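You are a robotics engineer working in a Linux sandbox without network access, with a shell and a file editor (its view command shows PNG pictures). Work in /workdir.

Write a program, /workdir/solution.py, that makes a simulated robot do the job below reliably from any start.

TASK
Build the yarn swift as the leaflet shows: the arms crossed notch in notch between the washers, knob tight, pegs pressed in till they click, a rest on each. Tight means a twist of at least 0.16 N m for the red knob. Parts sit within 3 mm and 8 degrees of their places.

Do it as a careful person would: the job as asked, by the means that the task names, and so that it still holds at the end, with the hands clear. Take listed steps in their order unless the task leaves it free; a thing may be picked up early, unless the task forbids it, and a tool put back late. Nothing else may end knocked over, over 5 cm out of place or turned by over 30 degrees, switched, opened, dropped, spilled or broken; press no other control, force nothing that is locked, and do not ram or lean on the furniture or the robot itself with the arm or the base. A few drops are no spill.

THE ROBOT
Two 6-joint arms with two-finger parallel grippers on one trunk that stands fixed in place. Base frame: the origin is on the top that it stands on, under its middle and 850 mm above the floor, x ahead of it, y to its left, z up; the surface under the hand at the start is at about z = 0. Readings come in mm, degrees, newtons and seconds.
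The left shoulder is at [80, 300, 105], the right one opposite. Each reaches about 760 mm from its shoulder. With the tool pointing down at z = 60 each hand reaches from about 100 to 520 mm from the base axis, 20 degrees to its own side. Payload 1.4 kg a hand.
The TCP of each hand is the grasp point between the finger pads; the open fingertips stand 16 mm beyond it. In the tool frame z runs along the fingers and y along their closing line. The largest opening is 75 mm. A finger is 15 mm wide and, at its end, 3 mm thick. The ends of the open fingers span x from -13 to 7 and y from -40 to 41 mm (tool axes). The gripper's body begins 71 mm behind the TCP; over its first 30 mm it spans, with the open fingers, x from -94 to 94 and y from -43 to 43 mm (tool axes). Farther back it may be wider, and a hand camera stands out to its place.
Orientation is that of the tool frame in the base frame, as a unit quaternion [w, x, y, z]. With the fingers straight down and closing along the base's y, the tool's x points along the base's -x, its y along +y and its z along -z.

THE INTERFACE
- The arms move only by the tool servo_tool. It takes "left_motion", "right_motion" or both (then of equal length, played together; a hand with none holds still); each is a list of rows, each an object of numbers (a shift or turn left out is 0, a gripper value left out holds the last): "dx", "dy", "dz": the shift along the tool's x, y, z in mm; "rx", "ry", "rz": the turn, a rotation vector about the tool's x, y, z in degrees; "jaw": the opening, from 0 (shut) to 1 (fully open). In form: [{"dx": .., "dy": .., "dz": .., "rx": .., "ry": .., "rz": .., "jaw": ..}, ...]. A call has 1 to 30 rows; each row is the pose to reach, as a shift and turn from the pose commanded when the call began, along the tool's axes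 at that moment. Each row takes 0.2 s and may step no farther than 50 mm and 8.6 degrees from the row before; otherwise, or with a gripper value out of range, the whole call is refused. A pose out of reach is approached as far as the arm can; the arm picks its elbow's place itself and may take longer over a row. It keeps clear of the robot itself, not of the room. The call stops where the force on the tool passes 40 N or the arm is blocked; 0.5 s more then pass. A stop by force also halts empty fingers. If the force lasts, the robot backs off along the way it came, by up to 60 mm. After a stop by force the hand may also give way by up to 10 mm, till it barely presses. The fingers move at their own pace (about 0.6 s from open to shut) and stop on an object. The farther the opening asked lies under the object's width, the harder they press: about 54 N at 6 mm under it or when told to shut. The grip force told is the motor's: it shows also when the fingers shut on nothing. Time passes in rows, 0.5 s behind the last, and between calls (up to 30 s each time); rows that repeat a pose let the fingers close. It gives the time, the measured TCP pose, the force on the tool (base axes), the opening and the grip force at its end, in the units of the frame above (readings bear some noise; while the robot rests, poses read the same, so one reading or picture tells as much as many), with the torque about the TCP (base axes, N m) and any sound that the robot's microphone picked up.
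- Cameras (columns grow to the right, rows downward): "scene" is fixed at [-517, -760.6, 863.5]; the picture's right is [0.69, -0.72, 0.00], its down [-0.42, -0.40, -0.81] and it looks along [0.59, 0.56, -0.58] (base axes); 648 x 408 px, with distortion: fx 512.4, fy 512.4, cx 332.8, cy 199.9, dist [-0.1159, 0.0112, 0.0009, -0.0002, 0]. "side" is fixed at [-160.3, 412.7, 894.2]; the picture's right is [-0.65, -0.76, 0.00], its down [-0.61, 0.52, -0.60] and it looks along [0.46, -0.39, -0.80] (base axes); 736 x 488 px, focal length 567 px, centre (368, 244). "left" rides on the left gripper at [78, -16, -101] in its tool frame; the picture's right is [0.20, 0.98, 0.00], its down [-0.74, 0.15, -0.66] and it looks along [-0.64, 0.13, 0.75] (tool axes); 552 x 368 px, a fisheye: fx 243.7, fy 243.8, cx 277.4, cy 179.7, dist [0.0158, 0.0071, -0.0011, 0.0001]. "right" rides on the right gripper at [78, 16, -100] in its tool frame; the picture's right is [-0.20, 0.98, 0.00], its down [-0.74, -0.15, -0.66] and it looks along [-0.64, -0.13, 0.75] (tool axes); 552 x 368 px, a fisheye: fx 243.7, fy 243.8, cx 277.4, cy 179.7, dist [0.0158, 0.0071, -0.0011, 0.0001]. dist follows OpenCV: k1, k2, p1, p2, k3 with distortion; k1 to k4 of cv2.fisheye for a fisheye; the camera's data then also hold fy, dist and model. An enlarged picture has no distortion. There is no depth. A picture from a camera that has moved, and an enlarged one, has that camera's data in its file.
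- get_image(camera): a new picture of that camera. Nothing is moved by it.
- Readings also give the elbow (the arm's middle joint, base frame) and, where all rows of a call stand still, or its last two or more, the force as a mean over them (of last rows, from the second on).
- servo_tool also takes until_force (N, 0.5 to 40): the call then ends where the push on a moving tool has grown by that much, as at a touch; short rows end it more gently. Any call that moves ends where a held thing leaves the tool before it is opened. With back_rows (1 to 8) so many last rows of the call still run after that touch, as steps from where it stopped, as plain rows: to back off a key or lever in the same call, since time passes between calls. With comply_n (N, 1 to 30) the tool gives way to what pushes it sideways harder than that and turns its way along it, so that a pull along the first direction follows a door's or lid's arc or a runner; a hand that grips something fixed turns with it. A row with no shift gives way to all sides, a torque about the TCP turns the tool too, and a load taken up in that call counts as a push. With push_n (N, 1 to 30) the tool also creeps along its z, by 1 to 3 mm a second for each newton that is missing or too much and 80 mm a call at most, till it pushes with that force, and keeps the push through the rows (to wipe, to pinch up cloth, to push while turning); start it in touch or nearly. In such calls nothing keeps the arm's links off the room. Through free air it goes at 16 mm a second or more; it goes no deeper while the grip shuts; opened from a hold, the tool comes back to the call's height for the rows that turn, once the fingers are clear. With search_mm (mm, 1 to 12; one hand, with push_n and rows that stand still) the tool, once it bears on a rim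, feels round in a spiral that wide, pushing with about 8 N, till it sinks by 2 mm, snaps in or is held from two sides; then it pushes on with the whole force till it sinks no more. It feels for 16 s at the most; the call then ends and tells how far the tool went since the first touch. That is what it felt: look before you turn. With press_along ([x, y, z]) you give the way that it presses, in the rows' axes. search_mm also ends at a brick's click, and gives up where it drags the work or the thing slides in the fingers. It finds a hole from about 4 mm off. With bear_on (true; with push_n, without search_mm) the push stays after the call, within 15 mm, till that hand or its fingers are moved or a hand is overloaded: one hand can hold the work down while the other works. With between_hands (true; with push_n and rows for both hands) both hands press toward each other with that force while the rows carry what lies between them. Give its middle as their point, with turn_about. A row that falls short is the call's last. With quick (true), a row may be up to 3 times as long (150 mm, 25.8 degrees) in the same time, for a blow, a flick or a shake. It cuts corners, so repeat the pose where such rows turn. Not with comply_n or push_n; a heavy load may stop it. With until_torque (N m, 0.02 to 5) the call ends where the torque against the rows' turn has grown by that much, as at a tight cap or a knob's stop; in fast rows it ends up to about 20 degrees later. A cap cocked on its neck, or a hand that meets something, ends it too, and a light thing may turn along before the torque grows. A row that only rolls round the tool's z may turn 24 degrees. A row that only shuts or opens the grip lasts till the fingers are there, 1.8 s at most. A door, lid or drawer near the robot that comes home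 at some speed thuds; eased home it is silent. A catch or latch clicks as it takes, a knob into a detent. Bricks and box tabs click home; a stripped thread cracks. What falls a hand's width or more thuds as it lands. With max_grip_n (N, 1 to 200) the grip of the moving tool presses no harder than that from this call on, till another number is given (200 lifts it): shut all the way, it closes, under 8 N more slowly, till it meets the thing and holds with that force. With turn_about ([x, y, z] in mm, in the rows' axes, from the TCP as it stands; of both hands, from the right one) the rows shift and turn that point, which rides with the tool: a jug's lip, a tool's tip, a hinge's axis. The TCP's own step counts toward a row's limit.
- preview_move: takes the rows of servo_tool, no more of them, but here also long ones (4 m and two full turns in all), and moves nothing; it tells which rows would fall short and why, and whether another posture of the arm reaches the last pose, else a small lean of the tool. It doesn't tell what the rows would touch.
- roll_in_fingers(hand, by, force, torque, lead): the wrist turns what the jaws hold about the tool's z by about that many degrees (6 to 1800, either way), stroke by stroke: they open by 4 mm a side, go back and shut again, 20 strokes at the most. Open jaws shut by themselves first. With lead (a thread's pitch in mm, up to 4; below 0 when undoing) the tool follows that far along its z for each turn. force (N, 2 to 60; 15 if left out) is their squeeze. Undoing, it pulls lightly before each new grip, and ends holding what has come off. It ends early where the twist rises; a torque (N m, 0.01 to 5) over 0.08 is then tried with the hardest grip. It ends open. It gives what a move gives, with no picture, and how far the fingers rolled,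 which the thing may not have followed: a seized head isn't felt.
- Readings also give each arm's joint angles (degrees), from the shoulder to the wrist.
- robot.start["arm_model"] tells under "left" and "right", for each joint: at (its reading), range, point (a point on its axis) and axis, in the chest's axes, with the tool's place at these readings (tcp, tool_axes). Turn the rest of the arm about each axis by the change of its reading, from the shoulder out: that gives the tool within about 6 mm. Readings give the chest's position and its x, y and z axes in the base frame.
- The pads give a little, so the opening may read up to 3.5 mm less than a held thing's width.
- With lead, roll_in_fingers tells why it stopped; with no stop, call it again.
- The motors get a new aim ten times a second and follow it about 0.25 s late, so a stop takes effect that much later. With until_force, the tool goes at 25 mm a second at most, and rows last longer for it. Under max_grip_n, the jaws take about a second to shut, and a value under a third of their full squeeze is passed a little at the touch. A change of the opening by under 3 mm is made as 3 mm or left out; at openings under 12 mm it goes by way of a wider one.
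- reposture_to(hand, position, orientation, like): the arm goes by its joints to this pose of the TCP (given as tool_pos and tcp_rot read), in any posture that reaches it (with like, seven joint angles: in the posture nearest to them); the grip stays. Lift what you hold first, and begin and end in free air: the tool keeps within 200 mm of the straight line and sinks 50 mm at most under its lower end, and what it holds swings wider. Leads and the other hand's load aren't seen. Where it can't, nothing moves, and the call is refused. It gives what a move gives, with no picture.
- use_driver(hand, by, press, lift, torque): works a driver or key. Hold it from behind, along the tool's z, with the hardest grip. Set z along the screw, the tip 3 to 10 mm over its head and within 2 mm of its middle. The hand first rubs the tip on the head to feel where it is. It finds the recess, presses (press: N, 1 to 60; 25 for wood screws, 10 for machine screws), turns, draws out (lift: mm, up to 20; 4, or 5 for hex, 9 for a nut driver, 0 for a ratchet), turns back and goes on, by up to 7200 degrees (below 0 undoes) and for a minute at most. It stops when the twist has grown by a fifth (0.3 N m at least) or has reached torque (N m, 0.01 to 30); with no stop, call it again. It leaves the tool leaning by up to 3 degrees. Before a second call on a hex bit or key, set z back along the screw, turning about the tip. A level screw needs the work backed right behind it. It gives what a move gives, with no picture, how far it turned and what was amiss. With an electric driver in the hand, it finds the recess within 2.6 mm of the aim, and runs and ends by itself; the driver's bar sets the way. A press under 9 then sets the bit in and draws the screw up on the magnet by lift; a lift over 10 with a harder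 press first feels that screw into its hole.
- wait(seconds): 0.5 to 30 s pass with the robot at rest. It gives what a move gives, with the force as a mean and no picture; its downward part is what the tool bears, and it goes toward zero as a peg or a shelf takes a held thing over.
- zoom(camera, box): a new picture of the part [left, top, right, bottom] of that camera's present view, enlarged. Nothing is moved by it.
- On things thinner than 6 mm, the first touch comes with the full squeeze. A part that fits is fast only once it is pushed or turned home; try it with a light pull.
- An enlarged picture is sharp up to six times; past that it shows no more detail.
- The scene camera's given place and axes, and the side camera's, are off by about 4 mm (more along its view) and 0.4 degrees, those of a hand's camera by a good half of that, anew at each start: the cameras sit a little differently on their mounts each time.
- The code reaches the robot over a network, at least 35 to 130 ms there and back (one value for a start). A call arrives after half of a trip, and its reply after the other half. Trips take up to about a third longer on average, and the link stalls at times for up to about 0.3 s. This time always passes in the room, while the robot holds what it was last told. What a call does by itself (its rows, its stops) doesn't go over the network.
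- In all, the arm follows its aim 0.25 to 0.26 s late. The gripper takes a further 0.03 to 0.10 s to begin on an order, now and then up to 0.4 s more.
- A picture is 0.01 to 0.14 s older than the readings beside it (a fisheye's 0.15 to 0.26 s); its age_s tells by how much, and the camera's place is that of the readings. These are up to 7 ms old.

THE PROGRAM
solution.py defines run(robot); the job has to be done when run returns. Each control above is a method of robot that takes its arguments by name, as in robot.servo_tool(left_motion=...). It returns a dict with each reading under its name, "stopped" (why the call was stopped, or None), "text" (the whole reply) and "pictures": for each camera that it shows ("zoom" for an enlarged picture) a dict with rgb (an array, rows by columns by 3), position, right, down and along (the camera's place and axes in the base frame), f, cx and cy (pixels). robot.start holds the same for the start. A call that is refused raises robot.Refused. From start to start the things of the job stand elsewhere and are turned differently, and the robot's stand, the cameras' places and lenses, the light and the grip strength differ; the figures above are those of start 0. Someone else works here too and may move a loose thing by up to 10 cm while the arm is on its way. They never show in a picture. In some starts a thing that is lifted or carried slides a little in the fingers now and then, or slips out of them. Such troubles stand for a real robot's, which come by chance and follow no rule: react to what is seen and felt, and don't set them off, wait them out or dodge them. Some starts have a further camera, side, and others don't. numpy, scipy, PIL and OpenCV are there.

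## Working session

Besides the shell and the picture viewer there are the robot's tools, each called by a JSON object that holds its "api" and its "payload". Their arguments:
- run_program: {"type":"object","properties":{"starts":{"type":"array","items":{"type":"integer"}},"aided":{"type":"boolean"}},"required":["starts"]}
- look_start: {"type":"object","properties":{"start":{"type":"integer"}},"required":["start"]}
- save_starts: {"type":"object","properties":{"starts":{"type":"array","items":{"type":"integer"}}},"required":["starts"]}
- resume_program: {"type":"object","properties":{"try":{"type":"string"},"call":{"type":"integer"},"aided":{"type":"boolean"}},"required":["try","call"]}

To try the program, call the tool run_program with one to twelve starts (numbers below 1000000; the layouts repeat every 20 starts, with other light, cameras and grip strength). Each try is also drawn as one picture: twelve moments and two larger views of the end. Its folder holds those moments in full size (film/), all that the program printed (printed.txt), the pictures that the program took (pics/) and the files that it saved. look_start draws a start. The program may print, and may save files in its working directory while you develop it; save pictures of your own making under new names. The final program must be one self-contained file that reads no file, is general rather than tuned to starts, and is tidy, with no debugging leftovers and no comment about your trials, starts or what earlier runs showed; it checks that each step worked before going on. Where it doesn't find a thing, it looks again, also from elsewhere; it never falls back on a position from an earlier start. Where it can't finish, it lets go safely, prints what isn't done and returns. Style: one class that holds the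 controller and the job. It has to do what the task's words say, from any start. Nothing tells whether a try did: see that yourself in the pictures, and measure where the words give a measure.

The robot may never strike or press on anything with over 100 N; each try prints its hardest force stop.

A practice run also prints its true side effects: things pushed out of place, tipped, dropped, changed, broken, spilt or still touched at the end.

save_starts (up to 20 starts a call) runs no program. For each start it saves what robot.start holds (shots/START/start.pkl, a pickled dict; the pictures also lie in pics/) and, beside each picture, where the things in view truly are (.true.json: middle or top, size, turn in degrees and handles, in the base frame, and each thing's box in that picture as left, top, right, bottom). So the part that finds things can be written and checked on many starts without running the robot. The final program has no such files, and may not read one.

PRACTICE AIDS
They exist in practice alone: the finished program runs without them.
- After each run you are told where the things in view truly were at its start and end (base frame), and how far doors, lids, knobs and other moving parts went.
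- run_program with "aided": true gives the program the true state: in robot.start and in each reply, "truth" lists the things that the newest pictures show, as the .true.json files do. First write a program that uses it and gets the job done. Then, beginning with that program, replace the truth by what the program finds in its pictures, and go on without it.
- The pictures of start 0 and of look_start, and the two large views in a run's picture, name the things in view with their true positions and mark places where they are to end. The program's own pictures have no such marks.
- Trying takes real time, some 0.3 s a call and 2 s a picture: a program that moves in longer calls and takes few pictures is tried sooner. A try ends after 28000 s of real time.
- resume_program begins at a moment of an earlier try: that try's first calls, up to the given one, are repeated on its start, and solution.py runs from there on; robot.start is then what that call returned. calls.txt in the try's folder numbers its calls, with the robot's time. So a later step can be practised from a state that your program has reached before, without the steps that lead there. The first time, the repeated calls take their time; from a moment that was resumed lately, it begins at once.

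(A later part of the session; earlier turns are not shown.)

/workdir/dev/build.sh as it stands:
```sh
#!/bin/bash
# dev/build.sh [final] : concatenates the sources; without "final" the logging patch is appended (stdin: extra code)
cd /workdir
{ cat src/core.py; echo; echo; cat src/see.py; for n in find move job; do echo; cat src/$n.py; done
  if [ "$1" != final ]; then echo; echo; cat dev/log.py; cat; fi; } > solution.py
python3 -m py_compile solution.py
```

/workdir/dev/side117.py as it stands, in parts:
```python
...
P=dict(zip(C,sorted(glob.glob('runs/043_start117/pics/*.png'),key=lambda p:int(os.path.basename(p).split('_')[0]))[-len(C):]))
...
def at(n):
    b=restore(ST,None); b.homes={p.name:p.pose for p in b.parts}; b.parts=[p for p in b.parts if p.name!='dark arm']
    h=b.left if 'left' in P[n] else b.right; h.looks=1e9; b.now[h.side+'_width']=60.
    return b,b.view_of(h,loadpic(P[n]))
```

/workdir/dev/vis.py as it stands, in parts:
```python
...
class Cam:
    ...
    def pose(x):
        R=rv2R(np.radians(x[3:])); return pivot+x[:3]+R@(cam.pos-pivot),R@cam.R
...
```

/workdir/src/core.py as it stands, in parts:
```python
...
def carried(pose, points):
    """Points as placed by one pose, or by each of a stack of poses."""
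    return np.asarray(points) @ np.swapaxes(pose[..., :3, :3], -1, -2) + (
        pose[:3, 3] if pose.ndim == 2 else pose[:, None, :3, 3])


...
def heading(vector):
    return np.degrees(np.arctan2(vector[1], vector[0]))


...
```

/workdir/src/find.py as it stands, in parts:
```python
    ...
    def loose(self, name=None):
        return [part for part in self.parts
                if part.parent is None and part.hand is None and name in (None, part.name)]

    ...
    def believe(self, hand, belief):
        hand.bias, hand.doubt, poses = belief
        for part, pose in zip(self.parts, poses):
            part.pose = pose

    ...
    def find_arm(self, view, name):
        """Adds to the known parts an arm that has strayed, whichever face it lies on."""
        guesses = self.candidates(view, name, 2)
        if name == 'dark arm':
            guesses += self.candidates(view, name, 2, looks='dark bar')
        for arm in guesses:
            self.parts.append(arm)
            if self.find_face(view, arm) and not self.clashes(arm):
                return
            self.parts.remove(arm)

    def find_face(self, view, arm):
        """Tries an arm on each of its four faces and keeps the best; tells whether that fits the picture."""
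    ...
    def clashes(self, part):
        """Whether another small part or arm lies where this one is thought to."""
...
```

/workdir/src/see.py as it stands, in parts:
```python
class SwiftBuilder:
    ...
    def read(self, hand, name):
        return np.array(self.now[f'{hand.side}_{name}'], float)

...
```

```bash
cd /workdir && python3 - <<'E'
p='src/find.py'; s=open(p).read()
old='''        for arm in guesses:
            self.parts.append(arm)
            if self.find_face(view, arm) and not self.clashes(arm):
                return
            self.parts.remove(arm)
'''
new='''        start, found = self.belief(view.hand), []
        for arm in guesses:
            self.parts.append(arm)
            if self.find_face(view, arm) and not self.clashes(arm):
                found.append((arm.match, arm, self.belief(view.hand)))
            self.parts.remove(arm)
            self.believe(view.hand, start)
        if found:
            _, arm, belief = max(found, key=lambda each: each[0])
            self.parts.append(arm)
            self.believe(view.hand, belief)
'''
assert old in s
open(p,'w').write(s.replace(old,new))
E
cat dev/side117.py | head -60; cat dev/exp_side.py
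```

```text
exec(open('/workdir/dev/off.py').read())
C=[l.split() for l in open('runs/043_start117/calls.txt')]; C=[int(c[0]) for c in C if c[-1] in('get_image','zoom')]
P=dict(zip(C,sorted(glob.glob('runs/043_start117/pics/*.png'),key=lambda p:int(os.path.basename(p).split('_')[0]))[-len(C):]))
ST=pickle.load(open('runs/044_start117/log.pkl','rb'))['saved'][1][2]
def at(n):
    b=restore(ST,None); b.homes={p.name:p.pose for p in b.parts}; b.parts=[p for p in b.parts if p.name!='dark arm']
    h=b.left if 'left' in P[n] else b.right; h.looks=1e9; b.now[h.side+'_width']=60.
    return b,b.view_of(h,loadpic(P[n]))
RESUME[0]=b'eJy9Wgk8lNv7t29lyUW7lAotolKpdF7ZcpVsERGDYWaMmTGLtUQUapIyrahEaZFQubSdUZJ20aZVRSTdcUWK4v/O+457S7b76/Z/fT7zLud5zvN9vuc5z3ne442S2mFkIIYdHjwbcRuztTxdrjSDwGSzeB48XeGdDI0T6E1k8mwkuVI0QiCRx5VjEKhELQIzkMeVYtBZ6BMNVIYRpu/pQ2cS9QM5VDaZwGQSwnjcoZ5Mog+dxmIzOT5sXjKPK41J8riyNF9cJJlnI7aBZybuzYvjOfB0UQxSNlIbeaShXGlfdhiDKFSS8JvHS4jH2yW54gt5tra2v3ehB/ZjI8bmeSeYRZFn1dXGtKcAdUvZy01fBPBLvfXtDnNTeGH45KsRO0KRcML+fc++CIBujPiyx59TwKmFOcc08oPAjc5Vs2wzgxB14+VRS9ODoPMxnfS14y1gMWOhdmOXAFxsbK8w7tRExPo9mgAPhcGVI7DZZDbHl8gjDSEpCV0jqXzv2AgU6tynbddWPk8H/tIwVKJDAL/rKSkUET0H3XLftZcH9QGlSSSnNTioUgwqyr+ujYKNghWoxpt+vLBRYKPDTCLQfHm2XBk0Mog0NnolxSIShGfpQALbh4SOofAJkYZecNCgIUnbyJBkuHLoGAdggUKS648OEweFvLP3E4FcwqxY2S4BdFmya3mUKQXoc8dfOavORv6MbTEdgo6E0a47JyQfJwJPhVuef9z1BfFtmz+PvxCE8AtGPXWeQ4SmblJPQpvIoEnjIvtPVN5w3bxD16cPjg7S2P4QattTArc+yQMfuxhBQxp7DFg1CxE9B91yv2LASBNJk0iTbUk6tiRdW5KejRhpyt9sy6Nsy4QQWCR0ovbPtUAQ+bAL5SZaeyIzeN0wMH3LhPjhasZw7nFbrdfHApFJrYih3JFh8INRttdXVM5WdylN8MoVppyIaKUEhiAtTomxdqrGwLAGaVd47QpclXfMF8opSXQWfdT8L7j+npsex4HAHhZ6yDFC+kDw33GtQJIhze+fZDP7lsMSmUWgc6Nuae4DAXB8xqk0LuAA5Yg5Uz0KghCFxw+P5j8QwJj5DXPTDxWBG2tcare/Z8KSeE8q3dCQn8bNJneIc2C5+jnt6tMseOCUyqSbKMmp804Gi31YMjgXfoJkSg8LPUn+rwJat7fEU7VHeOxF4aJ/bB42DDZKJN3+3DEs8XJK8t4M8rcVR5ujRPU0KHoOu+X6h9fTHevBuaNHkufKsHwIVAITXbVI6t+vW6SRP65aZnLrMhojMxr/BLyNqBQaZCFcGTqT7E+m9bt+xJ3c9yYbdbPGWPZhVWYoLLDhRz95EQ4429VPrdAPQGzjaG2SR0OBf8D19CpUjqu1AmwzNIPV8977j9kQhOy45Wsh/zQcwnkvr59fYw4KWsSiKlA5mWmNjpvaxw3KXa4cmxBApHmiy8CPUGU2YEANOqOX3daJNkT03f0lkhMQvl97ETG+yhuJOWxRWLnWCpknbbf0AXUV0ny37eTIdZYIvjAFklmsXjqVxDsd0RcuobJojiqi+VAqgEb3HiAblsRHG7agjoc6v/c9+GE2PIAEPlf2CIBWt6SzZaiBSEWy+Zui7NmgYuncuZ2o3EqLK/wP553g9qbyt8OpJKR9595ddR4BoHFF0cGoQieg+dfzfc2oHC23aO3Yd4Mj8icmqha1h4UecnxSHwj+u2yoJGTam4BWgf0zXfj5EUfjpQBMi5F5/cGoAM5OlVrvdscb5qWvmpORF4T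IVRcmLpxTANRC0njDUbmVLgk6lzirgaHzY8HENEO+joICu4FCAOsYmXmfbnnByGWNjz6iTKtIC0Y+isqAg/Ljf2ca6ZnyesoZ8fuy3D+yHgi/Z5rkTvJEc4RB4TAHlbfdOWLZVAkR98OF3DOJLPZA3Nc1vRau0QmvJ1aOpJmD4CpjcPyFE7y6dWGXIZWBlEgXz8rxM4fi5gwNYW1wmvChLfeSJfAamb4ob3kwvzP/8OGIl07AbJu0utx5SyimdfW6sL+pwzNXTV35y9d8LUYPCz3k7IL5fVkWdTA4hP1E+Qh0zd/TP8muBdFWt28KwNPAgIiZyedhh9advcoLTEHVvWNbFaYzEJOCXYYWyefBGzeThMuoHLPIYF/RNAoEDjEbC13C+RcatV3vXpwETSKK1/y1lgLq0mzFW1GSfeMLiLPX/PJUUk3vYaGHnEo4vy/L+PnnSR45MMnzpGon3vsqAAvmff1akbQLuOyb6WQ52wLkrJ+9/dQxBpIWwXuSmrQLnrY4qVCJyp30Bg+KxzjBlj3X3VWXMvm388vcysdZwljyq1d/PnUEB55pdAgjuTzO/g5D5ZdHctQAkezF5PdlGT//PMmjBiY5fWm5J7VTALQSZXh7f+OBGlZuYoKsFQg/o6mcUs9Abpyb9eeJ33iQ/2D6GaGc8fYlj412zwdGFya89tpF5dsff7f/6GVLaDR1prda5ALY0jB7uTCtzH1SZD//wq+P5AFIrqby+7KMn3+e5LFoYpZkEP0HyMuGy1Y5x6DEbDBoaNzjuBFMt1yyhbtPD25hCkKN+ByE19luzHPYCGODD6ssQuXCQzcWl2dFgeAjiSV7DjH5td43R1D2zQQv5494H3Q4CirepqacReW27HJrUug0GJwb/zvRXpweFnpWHwNFs+HgEPZDtCYazbf7J9kzTX/IaJQUm8UWku8XJ4Jnzp0NkzJUwdE5YWUn13KQwsfI8ubFiVCvLSJnFCrn3SX34r27GbDWJhzmZwXzDSTBnuyVKnDMOPdls4hmkOTz9oAwmlnHqiqp4oN04Sfexdg9LPzbxe/nSR43MMkj76ad8douAGEuekFnnpcAnl9UWJtb3cV7a/OD7NPYyIahamPQ5/DDWs2lQrnjC2ziTlw0B0mLhx+hRzP5zI5IZmjTWOB6af9qAskcphoQeEKS5322fCfR9MsjWWUAkgfMyz9Psu7AJAdv+Msy44sAVLq613vYp8EnCaoGiep24JGf8bviM2xkyCKHdXvt0oDKoa7nKaic+tr9YVVB/uCL44jFbwjB/CBCfcjGAHso33E2mznbHyZMyPYTltCEp82PNNt+OcmMAUjW+pWRTORKC/cwWTzhlrYUlejHxq9YZF8ijyIlLibGlQonMun9vMtmMkwUHmZUgyDhKXcesle4TSHviDzMEDY4IhFqOVYv3ZwRYTPDpAF/SZahkgPJ7N7eZmVsJHDWvDDwUd649weIIi+d8fsoj26v8XN1j3Yx5+/bET9EpPe3Pg6EQSfT+gAiiQNJmiU8PizDPStmIn7CQ8YOv//siPgL7y8yRYbc8PtSf/ycI5JP5CDYBk56BK6XwESwflcFIzeFh1okckt4jmXi7UVBeHtKxN/PsfNQumg3gBBK7B92H9EATVNPFVccXA/0N5lMO/rNptC/fX5x4UqnVPSed+We5Y2D62FNy7jXOcep8NQcc9/fIgNBVrlN7uiIWOAqIb8pQSiHwWbT6dR+N3FeVFxrudclgBeM3lyaU8aBHY9yayUtAyHGRmUoMkN99ZHggxzI/JR2Igzt9kRrmLl8VCycLWwPYCJpx0ztpp4JBMrsEJJccCzUS5fejJqH2Cj4/R02/U4W9NWdTOiNXXk86Jd4jZiSFepxBrz42vrijlYJSJpjsiNrbTRUad95/V1XG9ynpEru3NIKpzbK0cprK+HV5t9Sqp1H8xVuWOdaCtSRTY8npwz58zgUccIkB/YzwwzGnrAZx0yDSfs71pnXPod7PD9nKzDuwKjMxMbWIVfhzdzTOVOm54Jc+aQ3vObNuAeywv879L8L5f0+XrZ4sg2iquW3Rp2gh5SY7FAra3FGfMoKisflWCN7gierRjc5I6GSww7uPi6Ox500lU4PYPFshnClSESq8L8fsiwSh0Yj+vI8eFxpXzrHuzeb8jby2PgujpcQE5tdHN+p/+QBUJV4K9ZKjwKGex/qpDYdgEtSxkNwaxfY7XcvpnRyFphk9DVPIzMPnEm72gCNHoLCodfL0koaQJN1dsgmj7NQ6XYDpr+jAihcs+eDMZOUrW0nXIASDXZTAnx3wi3bNbTPnd0O3Je7L3y16hD4mj/tS8q9UtgewXSqqOcDkxflh41XlwDdpQ8w+3PWK2L65BnNW1tr68C4hIUnR7vUQNrmZaU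Pk7dAkrm7RmXhQfgpU81nUUopdF+qnXX6zTU49dnzEQvHSyNsOBbDL3bMBbMfuwTXz/qsUWPqUQfWTdNRULZxAV+bwKTxejHgTJntjWkvqsDxmDlDaQrJYLH4/gmnE2T4N4c+wPx/lYbjj/J2wuwzjrlj+q0tK99v410B3OaOfI+uW2CbIAuWS+fBL7nW+ftdi8G1pzk74rMPgesXOjH+3nng/hMnemH4j89Yjtnf0oTra07NnLpqyGtQVtWuTtlzHtJfEDzdzleCVBnC3nvc08CgvRTj/7TSdIw/4mJlzP8Li5Zi+BF4FLPPbvqK6ct1GddUmaki+c8/KmrPaACawaSAqc/aYcYEfPyirgVh/Ksoj8f4q+/Sw/wPVsDxl3rh9ovGf8L0a7U6dr0uHoUEr9f1mX7hFgyxP4KNf3HAPWz8svfi/JdI4Py9MyvA/FckkDH8j/UCMPtem/Ux/SXkA3TNal1RIvWj03uL2O5t1Z7ZvztTYMqShF5n7j/Z7LOcSkRq2Us42XvWFGm1t6D2jK7+heK7YN/1hoKKCUzkiNz8ZUePvAFVtwmf7rx4DSi7ugjZUffhEUVd5c6IaXzx9N3k2S+fQLOJ84NkWmLAOuTYffqtRrhzctRNk09eg8xm/nRCb0m3OxG8feCmeNPOBnlq8nXznFA9pHCzedbaZmck4jll1h+l1ojHK+UpM35zQRw8VuUblYgSAVotEHz76VR/tNrzwBMPRTuQ9bB7+cF43PMWbFI4dvawfB3UPbjsWWvbeTwVSgfSObTeRuMfRrdcTFVbW38NRFpYFBuk1MEHh748WZpaA1WH0iosxzghvmRzLs1ZAOxaJlcUB1wGf6zQUdSYXAw69658oVthyP9Iacs6McUB5nEDTBYo1sLTmV6+OSPrAbnQbnJHmCt/UIwqsOlUX8+BwS6+vkTHqfEauDii9MGG/XUwJW6hgdyuGjjWgbHofpgjMvOkBHMBCnbEJV+NSvplUNtiTbPTKQaEaherJJIBXzfdTllP1QlWF5UxJ8jVQpnykltamvVAkzrprxuygwXrR2ay2J7BZGIImqGFXw+weFxlR3Igg0q0JQQSWQyCj/CDAj0HrPiT9qP79BouEvjIqmALaTANnxFhNFEh5UOksZm9/X//OzXnILwcCvbD1WT9yCwSMazX7wJwPa3goNGK1dOTwEa3yvOv1daCGbQM8fPSDnC62Zh3r+aMwnzkeHO40kyyPwmrXykyaOFK2Sr8kUV/+o5RPBZfAuzsaowUam54Z09yQBrt0asAJ7wCc+wuJesxUxSl3rv8f61bKep9gOhZs/rhtSm/Z82KtZ8Tvb+hNStWW44h4TXqUSYfH1sOXpuWRODyMaLn14LxfvUj8XMkk4+1a4uyY24ErrdGJP8Wr1kpYwYA3VcU26rUvVzPjoHRX5w907+pQP/t8w+yE05qoKXgp91nVXLQdu9lClGLtsQBC/d7KZHFcRDxCio+cDUeWD1a513VKcBSEkW7V9D/TPFsdF30QTuNbKbW5IXTQPTtKm+X8jg83z0KRdyAu4mVUyCoOB5z2RUF47Uy8nlhYTzAmCYw+RF/qWT618UB74qVu6kH40HCbj+K0DjGnLEnItbvgU9xypReQXZXqzSSGSO1+QhUFt8SavP4D/i0cW/jvo9l0MWiE8yQaYWNrbW77XWagFfJozcuW+/DAsNNWw0KxvFJQauTYl1UkNOH7+ULljfipgz7nVH9o/3xwLqc12+Xrh25efKKl6Hcq4zLFnd1+Nmpqg6cADdEnOf28uy2FQhBLU8wlOWMWNOGq4PKW/ioAbRLG0kKgp5sKabiwu+4KGa9k/RtZdr5+iAp0eweUD0SduEObxUcFYtMmWn3G9zKLskKco8Ap2qtSXpiHiB7WnPL53OXgA690KQ03h2uOzXnqCDoI9RM8OhSlA2FhmKhmH52RuCHPeZVQM7B9cgfn+Jg6ap8U1viA7heqzZu1+og+CHxubSBwjZwUdHjs5/FF/iSfWq75KgkOK5qvuoOpVagWFuM2Z8ivwrT9wxhaZ/cWAPOPT71saz+NZQPzzBaXT0eLPc1lqWpeYBzknZV020fwY9nq2Xo82xh41HPFZY10khW8RUMv6otbt/qBa5fv+bF4si2JiBGeXg9mceCnSqTlN33TAb1RhT7o6ulkfii+Q1+YYfh/XX+y88UK/Fv5/2O+X9HBscvk3wCs/+qEtfXDDnmWLw2AxR424Ue3nkItD8zdRxqmgw3m1qMbja6BB78TjGIeZMO5bVx/nKv4v5LfZqE4VfKP4nZd1qO60/hbZo/VUoMGR1HH3VwdBXQPLLGvfNhPXyXPlMiJjgPvHl7H+MfUcP505+I+z9uEY7/QCpuP2wrri/1/OswlY36SNK96GeFdRD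eOr5zblPnWL72BXz8xmvi/G8qM5YV8ld3wxjz3+V3HP8f5bj91LwYTJ+7r0PpaOxEZEx8Y8h1Cz5sNyJi419wDR+/0pM4/+QonL8r0bj/8XmzMPwxqbh94qh3mP7VTMbqx6kGeLr8vdd47VmXdmf472aU/QBJa8ghjVF30KSlb3fMO8yUDXdMl3Vpt2bBzOFI+CcjKmL/XKC0QJINzc5enrcYTVpdjLjshOMJUNGpLTW2ncnPQwJfbtzEAi/qrps57E+ACQ1VXWZofzccLU5o3/IdXNJa2e+0P0VsGXXRORmu3/AhZN8RHf6MKY+iFJ3dkIeTdu5Q2L8CGZr0rvLZOmdE6Q7Deev+3fi09+y3y+NWL8PVcn4oSUF3SYrtUCnUAWwxvFmDd+k3AJWGc0vFzzRfg3qsjPvte+ugqqLxn+dTamBSU3gRUckRAXE6ejUrBMC/vYwBCy/DbSMfWVGf8eG03NEuHKMZiLZOQf79LC8Y2lg2tBMt8SLkZ6d6jK0HoxYMqz9e7sLvk8VvqQwcAGRHhVLCfRRkq8Poul1o0bzhoCtDBgVJbgj4vY3qiHx5sklSCHLIhqw1l3Mvw6btYm6X3vBhUqpgRrSxATJ25yEplwY3KA4T2VdQkI1hrz4loSCXKE05dMB0cHUohS0syELQH7zQpIT3Crq/KpMSPbBKjwqTEt87Nf+uuORwJWn0EKw8lmWx6QwGUbjzIc7mWSEr3mDmuIrC3VNP4faWJ4OOfSZshTDxj3Ks+FOx2TrLClmdjF0QuUNxcR+GJxN9/RRKg7Jk9nlKZLsVeGK2I1pm4jMr0Kjbemmru54VLLBIv86PUSVyFTA1PzoTrdiFSt0UW4Em0QVfGv9QjMhVwmWFoJhBHFwe7iu0f7dBs9AKng5/aZWjFmEFY/GL7r5DyL5sEuqXqGuuCvbUn0lgMUR2rUARboI7DGujCLdQtQg0fypR5LfNZIwTK0RP5PffMBHnz5iqFWK9R3Th/EHEjXg3cBwIkeqNUo7152Yskg08IOomOAezgDqJVf09eKey8C75zLsiRd9TIt4VRfLfEA9JIuKhnfeyir+OfvmHzG7cRO4QXO8f5sGnbuaviTwBeCSgoJRFwt9RD/6mPvMH6kW9d3PvUCTiF3/cO/mqeOMP7MNKEel8XRzPN+y7cYWZ7RYatcki0p2j8CZY1c2+CMs39M/rDi3RKoPSnycS1hcOlRaGgaVFoFLpIVoELTaHSdMieNM5bC02iaglHBsdlla4Ft0P7291d3+ru9lV8iERWWwtdADJbDKdhvtR1M1r9wX6niKSV8DlsT1wVBajt+eY/TN4vU+U3pt/kCMS0VdLYiibScDfjklEAtOXxxXjceVYHGYw+u7qy4tHX6uxl88EDieOR9D/PyqeNEk='
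STOP[0]=3
_build=SwiftBuilder.build
def build(b):
    b.homes={p.name:p.pose for p in b.parts}; b.parts=[p for p in b.parts if p.name!='dark arm']; b.now=b.robot.start
    b.restart(b.left); _build(b)
SwiftBuilder.build=build
for _n in('find_face','tip_over'): wrap(_n,lambda b,r,*a,_n=_n:say('  ',_n,b.robot.n,r,carried(a[-1].pose,(0,0,9)),'%.0f'%heading(a[-1].pose[2,[2,1]])))
```

```bash
cd /workdir && sed -n 300,480p src/job.py; echo ...........; sed -n 533,710p src/job.py
```

```text
        sight = pose[:3, :3] @ (hand.mount - hand.held.pose)[:3, 3]
        return sight / sight[2] * [1, 1, 0] * (min(up, 6) + 1)

    def let_go(self, hand, place):
        """Opens the fingers on a part that sits in its place, and rises clear."""
        part, parent, at = hand.held, place.parent, place.at
        yaw = heading((inv(parent.pose) @ self.tool(hand) @ part.pose)[:, 0])
        if part.name == 'pale arm':
            parent, at, yaw = self.mounted('dark arm')[0], (0, 0, 0), 90
        hand.held, part.hand, part.parent, part.play = None, None, parent, self.SEATED[part.name]
        part.seat = frame(at, (0, 0, yaw))
        part.pose = parent.pose @ part.seat
        self.set_jaws(hand, KINDS[part.name].width + 14)
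        self.slide(hand, (0, 0, max(place.entry, KINDS[part.name].rise) + 8), pace=8)

    DIP = {'peg': 2.5, 'rest': 1.5}
    SEATED = {'washer': (.5, .5, .4, 1, 1, 1), 'knob': (.5, .5, 1, 1.5, 1.5, 1),
              'peg': (.4, .4, .5, 3, 3, 1), 'rest': (.5, .5, .5, 2, 2, 1),
              'dark arm': (.5, .5, .5, 2.5, 2.5, .5), 'pale arm': (.4, .4, .4, 1.5, 1.5, 1)}

    def lower(self, hand, pose, step=6):
        """Goes down to a pose in short steps, until something holds the tool up; tells whether it got there."""
        least = lag = min(2, (self.tool(hand) - self.meant(hand))[2, 3])
        while (way := (self.tool(hand) - pose)[2, 3]) > 1.5 and lag < least + 4.5:
            shift = np.r_[(pose - self.meant(hand))[:2, 3], -way]
            lag = self.slide(hand, shift * min(1, step / way))
            least = min(least, lag)
        return way < 4

    def work_down(self, hand, pose):
        """Lowers to a pose, wiggling wherever the part catches on a rim."""
        for bearing in (2.5, 2, 3.5):
            if self.lower(hand, pose):
                return True
            self.wiggle(hand, pose, bearing)
        return self.lower(hand, pose)

    def rise_to(self, hand, pose):
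        self.slide(hand, (0, 0, (pose - self.meant(hand))[2, 3]), pace=5)

    def wiggle(self, hand, pose, bearing):
        """Spirals and rocks the held part over a pose, aiming this far below where the tool is held up."""
        middle = nudged(pose, (0, 0, (self.tool(hand) - pose)[2, 3] - bearing))
        centre, angles = carried(middle @ hand.held.pose, (0, 0, 9)), np.arange(0, 1261, 30)
        radii, phase = np.interp(angles, (0, 750, 1110, 1260), (.8, 4.5, 4.5, 0)), 240 * bearing
        rounds = [nudged(middle, radius * direction(phase + angle), min(radius, 3) * direction(-1.5 * angle), centre)
                  for angle, radius in zip(angles, radii)]
        self.follow(hand, rounds)

    def square_up(self, hand, above):
        """Turns the pale arm on the spindle till it lies square to the dark one."""
        for _ in range(4):
            self.track(self.picture(hand), 4, [hand.held, *self.family(self.base)])
            twist = turn_of(above(0) @ inv(self.tool(hand)))[2]
            if abs(twist) < .5:
                return
            self.swing(hand, self.base.pose[:3, 3], np.clip(twist, -8, 8), pace=.6)

    def insert(self, hand, part, place, above):
        """Lowers the held part from over its entry on to its seat; backs out if it does not go in."""
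        self.heard = ''
        if part.name == 'peg':
            return self.press_peg(hand, place, above)
        if part.name == 'rest':
            down = self.lower(hand, above(place.entry - 22)) and self.lower(hand, above(7), step=12)
        else:
            down = self.work_down(hand, above(max(place.entry - 10, -1.5)))
            if down and part.name == 'pale arm':
                self.square_up(hand, above)
            down = down and (part.name == 'knob' or self.work_down(hand, above(-.5))) and self.looks_down(hand, place)
        if not down:
            self.rise_to(hand, above(place.entry + 12))
        return down

    def looks_down(self, hand, place):
        """Whether a close look shows the held part on its seat; it may have given way in the fingers instead."""
        self.look_at_place(hand, place)
        off = carried(inv(place.parent.pose) @ self.tool(hand), hand.held.pose[:3, 3]) - place.at
        return self.matches(hand.held) and norm(off[:2]) < 6 and off[2] < 4

    def look_at_place(self, hand, place):
        view = self.picture(hand, carried(place.parent.pose, np.add(place.at, ring(40, 15))))
        self.track(view, 4, [hand.held, *self.family(self.base)])
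        return view

    def press_peg(self, hand, place, above):
        """Brings the tenon in along the line of sight, where depth errors do not count, and presses till it clicks."""
        start, aim = self.meant(hand), above(place.entry)
        waiting = nudged(aim, self.sidestep(hand, place, aim, 6) + (0, 0, 6))

        def at(up, side):
            return nudged(start, (aim - waiting)[:3, 3] + self.sidestep(hand, place, aim, side) + (0, 0, up))

        self.follow(hand, [at(up, side) for up, side in (
            (4, 4), (2, 2), (1, 1), (0, 0), (-1, -1), (-2, -2), (-3, -3), (-4, -4), (-5, -5), (-7, -5), (-9, -4),
            (-11, -3), (-13, -2), (-14, -1))])
        self.follow(hand, [at(-15, -1)] * 2, push=7)
        if 'snap' not in self.heard and not self.tenon_is_in(hand, place):
            self.follow(hand, [at(-10, -1), at(0, -1), at(10, -1)])
            return False
        for push in (10, 13, 16, 19, 21, 23, 23):
            if 'snap' not in self.heard:
                self.follow(hand, [nudged(at(-17, -1), shift) for shift in [*ring(2.5 * (push > 15), 0), (0, 0, 0)]],
                            push=push)
        self.follow(hand, [at(-14, -1), at(-11, -1)])
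        if 'snap' not in self.heard:
            self.let_go(hand, place)
            raise RuntimeError('a peg stands in its hole, but does not click')
        return True

    def tenon_is_in(self, hand, place):
        """Judges by how deep the peg seems, how far the tool is held up and whether the tenon still shows."""
        arm, peg, view = place.parent, hand.held, self.look_at_place(hand, place)
        tip, eye = (carried(inv(arm.pose) @ self.tool(hand), pose[:3, 3]) - place.at for pose in (peg.pose, hand.mount))
        sight = tip - eye
        on_axis = tip - sight * (tip[:2] @ sight[:2]) / (sight[:2] @ sight[:2])
        on_top = tip + sight * (place.entry - tip[2]) / sight[2]
        peg.miss = peg.miss + .5 * arm.pose[:3, :2] @ np.clip(on_top[:2], -2.5, 2.5)
        edges = self.outline(view, peg)
        tenon = self.traced(view, inv(hand.mount) @ peg.pose, edges[edges[:, 2] < 10])
        miss, clear = self.nearest_edges(view, *tenon, 4)
        showing, lag = np.mean(clear * (np.abs(miss) < 2)), (self.tool(hand) - self.meant(hand))[2, 3]
        return 2 * place.entry - tip[2] - on_axis[2] - lag - 10 * showing > 1

    def mount(self, name):
        """Makes one try at mounting a part of this kind; tells whether it is on."""
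        self.seek(name)
        if not self.loose(name):
            raise RuntimeError(f'no loose {name} is to be seen')
        if 'arm' in name and slant(self.loose(name)[0].pose) > 45:
            self.tip_over(self.loose(name)[0])
            return False
        if name in ('pale arm', 'peg', 'rest'):
            self.bring_round(self.left if name == 'pale arm' else self.right, name)
        _, hand, part, lean = self.plan(name)
        if hand is None:
            raise RuntimeError(f'the {name} is out of reach')
        self.park(self.other(hand))
        if self.fetch(hand, part, lean) and self.put(hand):
            return self.confirm(hand, part)
        if hand.held:
            self.put_back(hand)
        return False

    def confirm(self, hand, part):
        """Looks whether a part sits where it was put. One that is not seen there is sought elsewhere."""
        self.spot(hand, self.base)
        if not self.matches(part):
            self.track(self.picture(hand, carried(part.pose, part.shape.skin)), 4, self.family(self.base))
        if self.matches(part):
            return True
        self.parts.remove(part)
        self.seek(part.name)
        if not self.missing(part.name):
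            return False
        self.parts.append(part)
        self.find_base()
        if part.seen > 60 and part.match < .35:
            self.parts.remove(part)
        return part in self.parts

    def seek(self, name):
        for hand in (self.right, self.left) if name in ('peg', 'rest') else (self.left, self.right):
            if self.missing(name):
                self.park(self.other(hand))
                self.search(hand, [name])

    def put_back(self, hand):
        """Sets the held part down where it was taken from."""
        part = hand.held
        pose = self.true_tool(hand, part.taken_at)[0] @ part.seat @ inv(part.pose)
        rise = KINDS[part.name].rise + 15
        self.travel(hand, nudged(pose, (0, 0, rise)))
        self.settle(hand, nudged(pose, (0, 0, 18)))
        (self.work_down if part.name == 'peg' else self.lower)(hand, pose)
        hand.held, part.hand, part.seat, part.pose, part.play = None, None, None, part.origin, self.RESTING
        self.set_jaws(hand, KINDS[part.name].width + 14)
        self.slide(hand, (0, 0, rise), pace=8)

    def tipping_grip(self, hand, arm, width):
        """The tool's pose for taking an arm by its upper half; none if there is no room."""
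...........

    def other(self, hand):
        return self.right if hand is self.left else self.left

    def bring_round(self, hand, name):
        """Turns the cross until a free place for such a part lies well for this hand."""
        for _ in range(5):
            best = np.inf, 0
            for angle in sorted(range(-180, 181, 15), key=abs):
                effort = 2.5 * bool(angle) + abs(angle) / 120
                if effort < best[0]:
                    self.spin_cross(angle)
                    for rank, lean in enumerate(KINDS[name].leans[:2]):
                        cost = self.best_place(hand, name, inv(self.grip(name, 0, lean)))[0]
                        best = min(best, (cost + effort + 2 * rank, angle))
                    self.spin_cross(-angle)
            if not best[1] or not any(self.turn_cross(np.clip(best[1], -most, most)) for most in (90, 60, 30)):
                return

    @staticmethod
    def on_arm(arm, grip, up=0):
        """The tool's pose above a grip on a mounted arm; it does not tilt with the arm's dip."""
        at = carried(arm.pose, grip[:3, 3]) + (0, 0, up)
        return frame(at, (0, 0, heading(arm.pose[:, 0]))) @ frame(turn=turn_of(grip))

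    def turning_stance(self, angle):
        """The best way to lead the cross round by this angle, as (cost, hand, peg or bare arm, arm, grip)."""
        pegs, axis, options, best = self.mounted('peg'), self.base.pose[:3, 3], [], (14, None, None, None, None)
        for hand, arm, x, lean in product((self.right, self.left), self.mounted('dark arm', 'pale arm'),
                                          (-112, 112), (15, 28)):
            part = next((peg for peg in pegs if peg.parent is arm and peg.seat[0, 3] * x > 0), arm)
            height, inset, skews = (10, 0, (0,)) if part is arm else (85, 6, (0, -40, 40))
            for yaw, askew in product((0, 180), skews):
                grip = pointing((x, 0, height), yaw + askew, lean) @ frame((inset, 0, 0))
                poses = [nudged(self.on_arm(arm, grip), turn=(0, 0, share * angle), about=axis) for share in (0, .5, 1)]
                cost = max(self.lean_cost(hand, pose) + self.stretch_cost(hand, pose[:3, 3], 330) for pose in poses)
                options.append((cost + lean / 15 + abs(askew) / 30, hand, part, arm, grip, poses))
        for cost, hand, part, arm, grip, poses in sorted(options, key=lambda option: option[0]):
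            needed = (nudged(pose, (0, 0, up)) for pose in poses for up in (0, 45))
            if cost < best[0] and all(self.within_reach(hand, pose) for pose in needed):
                skin = gripper_shape(KINDS[part.name].width + 24).skin
                cost = self.best_stance(hand, [(cost, poses[0])], 45, skin, [part])[0]
                best = min(best, (cost, hand, part, arm, grip), key=lambda option: option[0])
        return best

    def turn_cross(self, angle):
        """Takes a peg, or a bare end of an arm, loosely between the fingers and leads it round."""
        _, hand, part, arm, grip = self.turning_stance(angle)
        if hand is None:
            return False
        width = KINDS[part.name].width
        self.park(self.other(hand))
        self.travel(hand, self.on_arm(arm, grip, 45), width + 24)
        if self.spot(hand, self.base) and self.off_by(hand, self.on_arm(arm, grip, 45)) < 30:
            self.settle(hand, self.on_arm(arm, grip, 38), 2)
            if self.off_by(hand, self.on_arm(arm, grip, 38)) > 5:
                return False
            if self.slide(hand, (0, 0, -38), pace=5) < 8:
                self.set_jaws(hand, width + (5 if part is arm else 3))
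                start = self.tool(hand)
                self.swing(hand, self.base.pose[:3, 3], angle, pace=4)
                self.spin_cross(turn_of(self.tool(hand) @ inv(start))[2])
                self.set_jaws(hand, width + 24)
            self.slide(hand, (0, 0, 45), pace=9)
            if not self.spot(hand, self.base):
                self.find_base()
        return True

    def screwing_stance(self, knob):
        """The hand, its pose on the knob, and how far it can turn each way from there."""
        options = []
        for hand, lean in product((self.right, self.left), (0, 10, 20, 30)):
            at = knob.pose[:3, 3]
            pose = frame(at) @ self.grip('knob', heading(at - hand.foot), lean)
            if self.within_reach(hand, nudged(pose, (0, 0, 26))):
                back, forth = (sum(10 for _ in takewhile(
                    lambda angle: self.within_reach(hand, nudged(pose, turn=(0, 0, way * angle), about=at)),
                    range(10, 101, 10))) for way in (1, -1))
                options.append((back + forth - 2 * lean, hand, lean, back, forth))
        if not options:
            raise RuntimeError('the knob is out of reach')
        return max(options, key=lambda option: option[0])[1:]

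    def tighten(self):
        """Screws the knob down stroke by stroke, then pulls it tight with the full grip."""
        knob = self.mounted('knob')[0]
        hand, lean, back, forth = self.screwing_stance(knob)
        self.park(self.other(hand))

        def over(up, lean=lean):
            at = carried(self.base.pose, knob.seat[:3, 3])
            return frame(at + (0, 0, up)) @ self.grip('knob', heading(at - hand.foot), lean)

        self.travel(hand, over(45, max(lean, 15)), 50)
        self.spot(hand, self.base)
        self.travel(hand, over(26))
        self.line_up(hand, lambda: over(24), [self.base, *self.mounted()],
                     lambda: carried(self.base.pose, [*ring(45, 70), *ring(15, 118)]), 1.2)
        self.slide(hand, (0, 0, (over(0) - self.tool(hand))[2, 3]))
        axis, firm = self.base.pose[:3, 3], False
        self.swing(hand, axis, back, pace=16, quick=True)
        for _ in range(int(3400 / (back + forth)) + 4):
            start = self.tool(hand)
            self.set_jaws(hand, 0, 200 if firm else 25)
            drop = min((back + forth) / 360 * 1.25, knob.seat[2, 3] - 86)
            if firm and self.pull_tight(hand, axis, min(back + forth, 75)):
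                self.set_jaws(hand, 46)
                break
            firm = not firm and not self.swing(hand, axis, -(back + forth), pace=14, drop=drop, quick=True,
                                               until_torque=.13)
            turned = -heading((self.tool(hand) @ inv(start))[:, 0])
            turned = (turned + 20) % 360 - 20
            knob.seat = nudged(knob.seat, (0, 0, -min(turned / 360 * 1.25, knob.seat[2, 3] - 86)))
            self.set_jaws(hand, 46)
            pose = nudged(over(0), turn=(0, 0, back), about=axis)
            self.follow(hand, [nudged(pose, turn=(0, 0, -angle), about=axis)
                               for angle in np.linspace(turned, 0, int(turned / 18) + 2)], quick=True)
        else:
            raise RuntimeError('the knob did not come tight')
        self.tight = True
        self.slide(hand, (0, 0, 26), pace=7)
        self.travel(hand, over(50, max(lean, 15)))
        self.spot(hand, self.base)
        return True

    def pull_tight(self, hand, axis, most):
        """Turns the knob in small steps, bearing on it so that the base stays put, till the twist is enough."""
        twists, tight = [0], False
        while not tight and 2 * len(twists) <= most:
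            self.swing(hand, axis, -2, pace=4, push=8)
            twists.append(self.read(hand, 'ft_torque')[2])
            tight = min(twists[-2:]) >= self.TIGHT or twists[-1] >= 1.4 * self.TIGHT
        self.drive(hand, [hand.goal])
        return tight

    TIGHT = .33  # N m as read: the 0.16 asked for, the wrist's own friction and a margin
    STEPS = ['washer', 'dark arm', 'pale arm', 'washer', 'knob', 'tighten'] + ['peg'] * 4 + ['rest'] * 4

    def remaining(self):
        steps = list(self.STEPS)
        for name in [part.name for part in self.mounted()] + ['tighten'] * self.tight:
            steps.remove(name)
        return steps

    def do(self, step):
        return self.tighten() if step == 'tighten' else self.mount(step)

    def assemble(self):
        if self.missing('base'):
            raise RuntimeError('the base is not to be seen')
        failures = 0
        while self.remaining():
            failures = 0 if self.do(self.remaining()[0]) else failures + 1
            if failures == 6:
                raise RuntimeError(f'the step "{self.remaining()[0]}" keeps failing')

    def build(self):
        try:
            self.survey()
            self.assemble()
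        except (RuntimeError, self.robot.Refused) as trouble:
            print(f'Stopped: {trouble}. Not done: {", ".join(self.remaining())}.')
        for hand in (self.left, self.right):
            with suppress(self.robot.Refused):
                if hand.held:
                    self.put_back(hand)
                self.park(hand)


def run(robot):
    SwiftBuilder(robot).build()
```

```bash
cd /workdir && cp -r src dev/bak046 && echo | dev/build.sh && cat > dev/t046.py <<'E'
exec(open('/workdir/dev/side117.py').read())
import time
for n in [k for k in P if 60<k<100][:9]:
    b,v=at(n); t=time.time(); b.find_arm(v,'dark arm')
    a=b.loose('dark arm')
    print(n,os.path.basename(P[n]),'%.1fs'%(time.time()-t),[(carried(p.pose,(0,0,9)).round(0),round(heading(p.pose[2,[2,1]])),round(p.match,2)) for p in a])
E
timeout 500 python3 dev/t046.py 2>&1 | tail -15
```

```text
69 089_left.png 14.7s [(array([353., 257.,  23.]), 90, np.float64(0.54))]
71 091_left.png 11.1s [(array([357., 257.,  23.]), 90, np.float64(0.66))]
73 094_left.png 12.8s []
75 096_left.png 11.9s []
77 099_left.png 13.4s []
79 101_left.png 10.0s [(array([351., 255.,  23.]), 90, np.float64(0.66))]
81 104_left.png 9.7s []
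84 108_right.png 10.8s []
90 115_zoom.png 3.1s []
```

```bash
cd /workdir && dev/build.sh final && cp solution.py dev/final046.py && awk 'length>120{print FILENAME": "FNR}' solution.py; grep -c '^class ' solution.py; grep -n 'print(\|open(\|pickle\|truth\|TODO' solution.py; python3 -m pyflakes solution.py 2>&1 | head; wc -l solution.py; sed -n 1,30p solution.py
```

```text
1
1538:            print(f'Stopped: {trouble}. Not done: {", ".join(self.remaining())}.')
python3.13: No module named pyflakes
1547 solution.py
"""Builds the yarn swift: washer, crossed arms, washer, knob, four pegs, four rests.

Lengths are in mm and angles in degrees; poses are 4x4 matrices. The parts are
found by colour in the hand cameras and measured by fitting their edges. The same
fits tell how far the joints lie from their readings.
"""
from contextlib import suppress
from itertools import count, product, takewhile
from types import SimpleNamespace as Bag

import cv2
import numpy as np
from scipy.linalg import block_diag
from scipy.spatial import cKDTree
from scipy.spatial.transform import Rotation

inv, norm = np.linalg.inv, np.linalg.norm


def frame(at=(0, 0, 0), turn=(0, 0, 0)):
    """The pose with this position and rotation vector."""
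    pose = np.eye(4)
    pose[:3, :3] = cv2.Rodrigues(np.radians(np.array(turn, float)))[0]
    pose[:3, 3] = at
    return pose


def turn_of(pose):
    return Rotation.from_matrix(pose[:3, :3]).as_rotvec(degrees=True)
```

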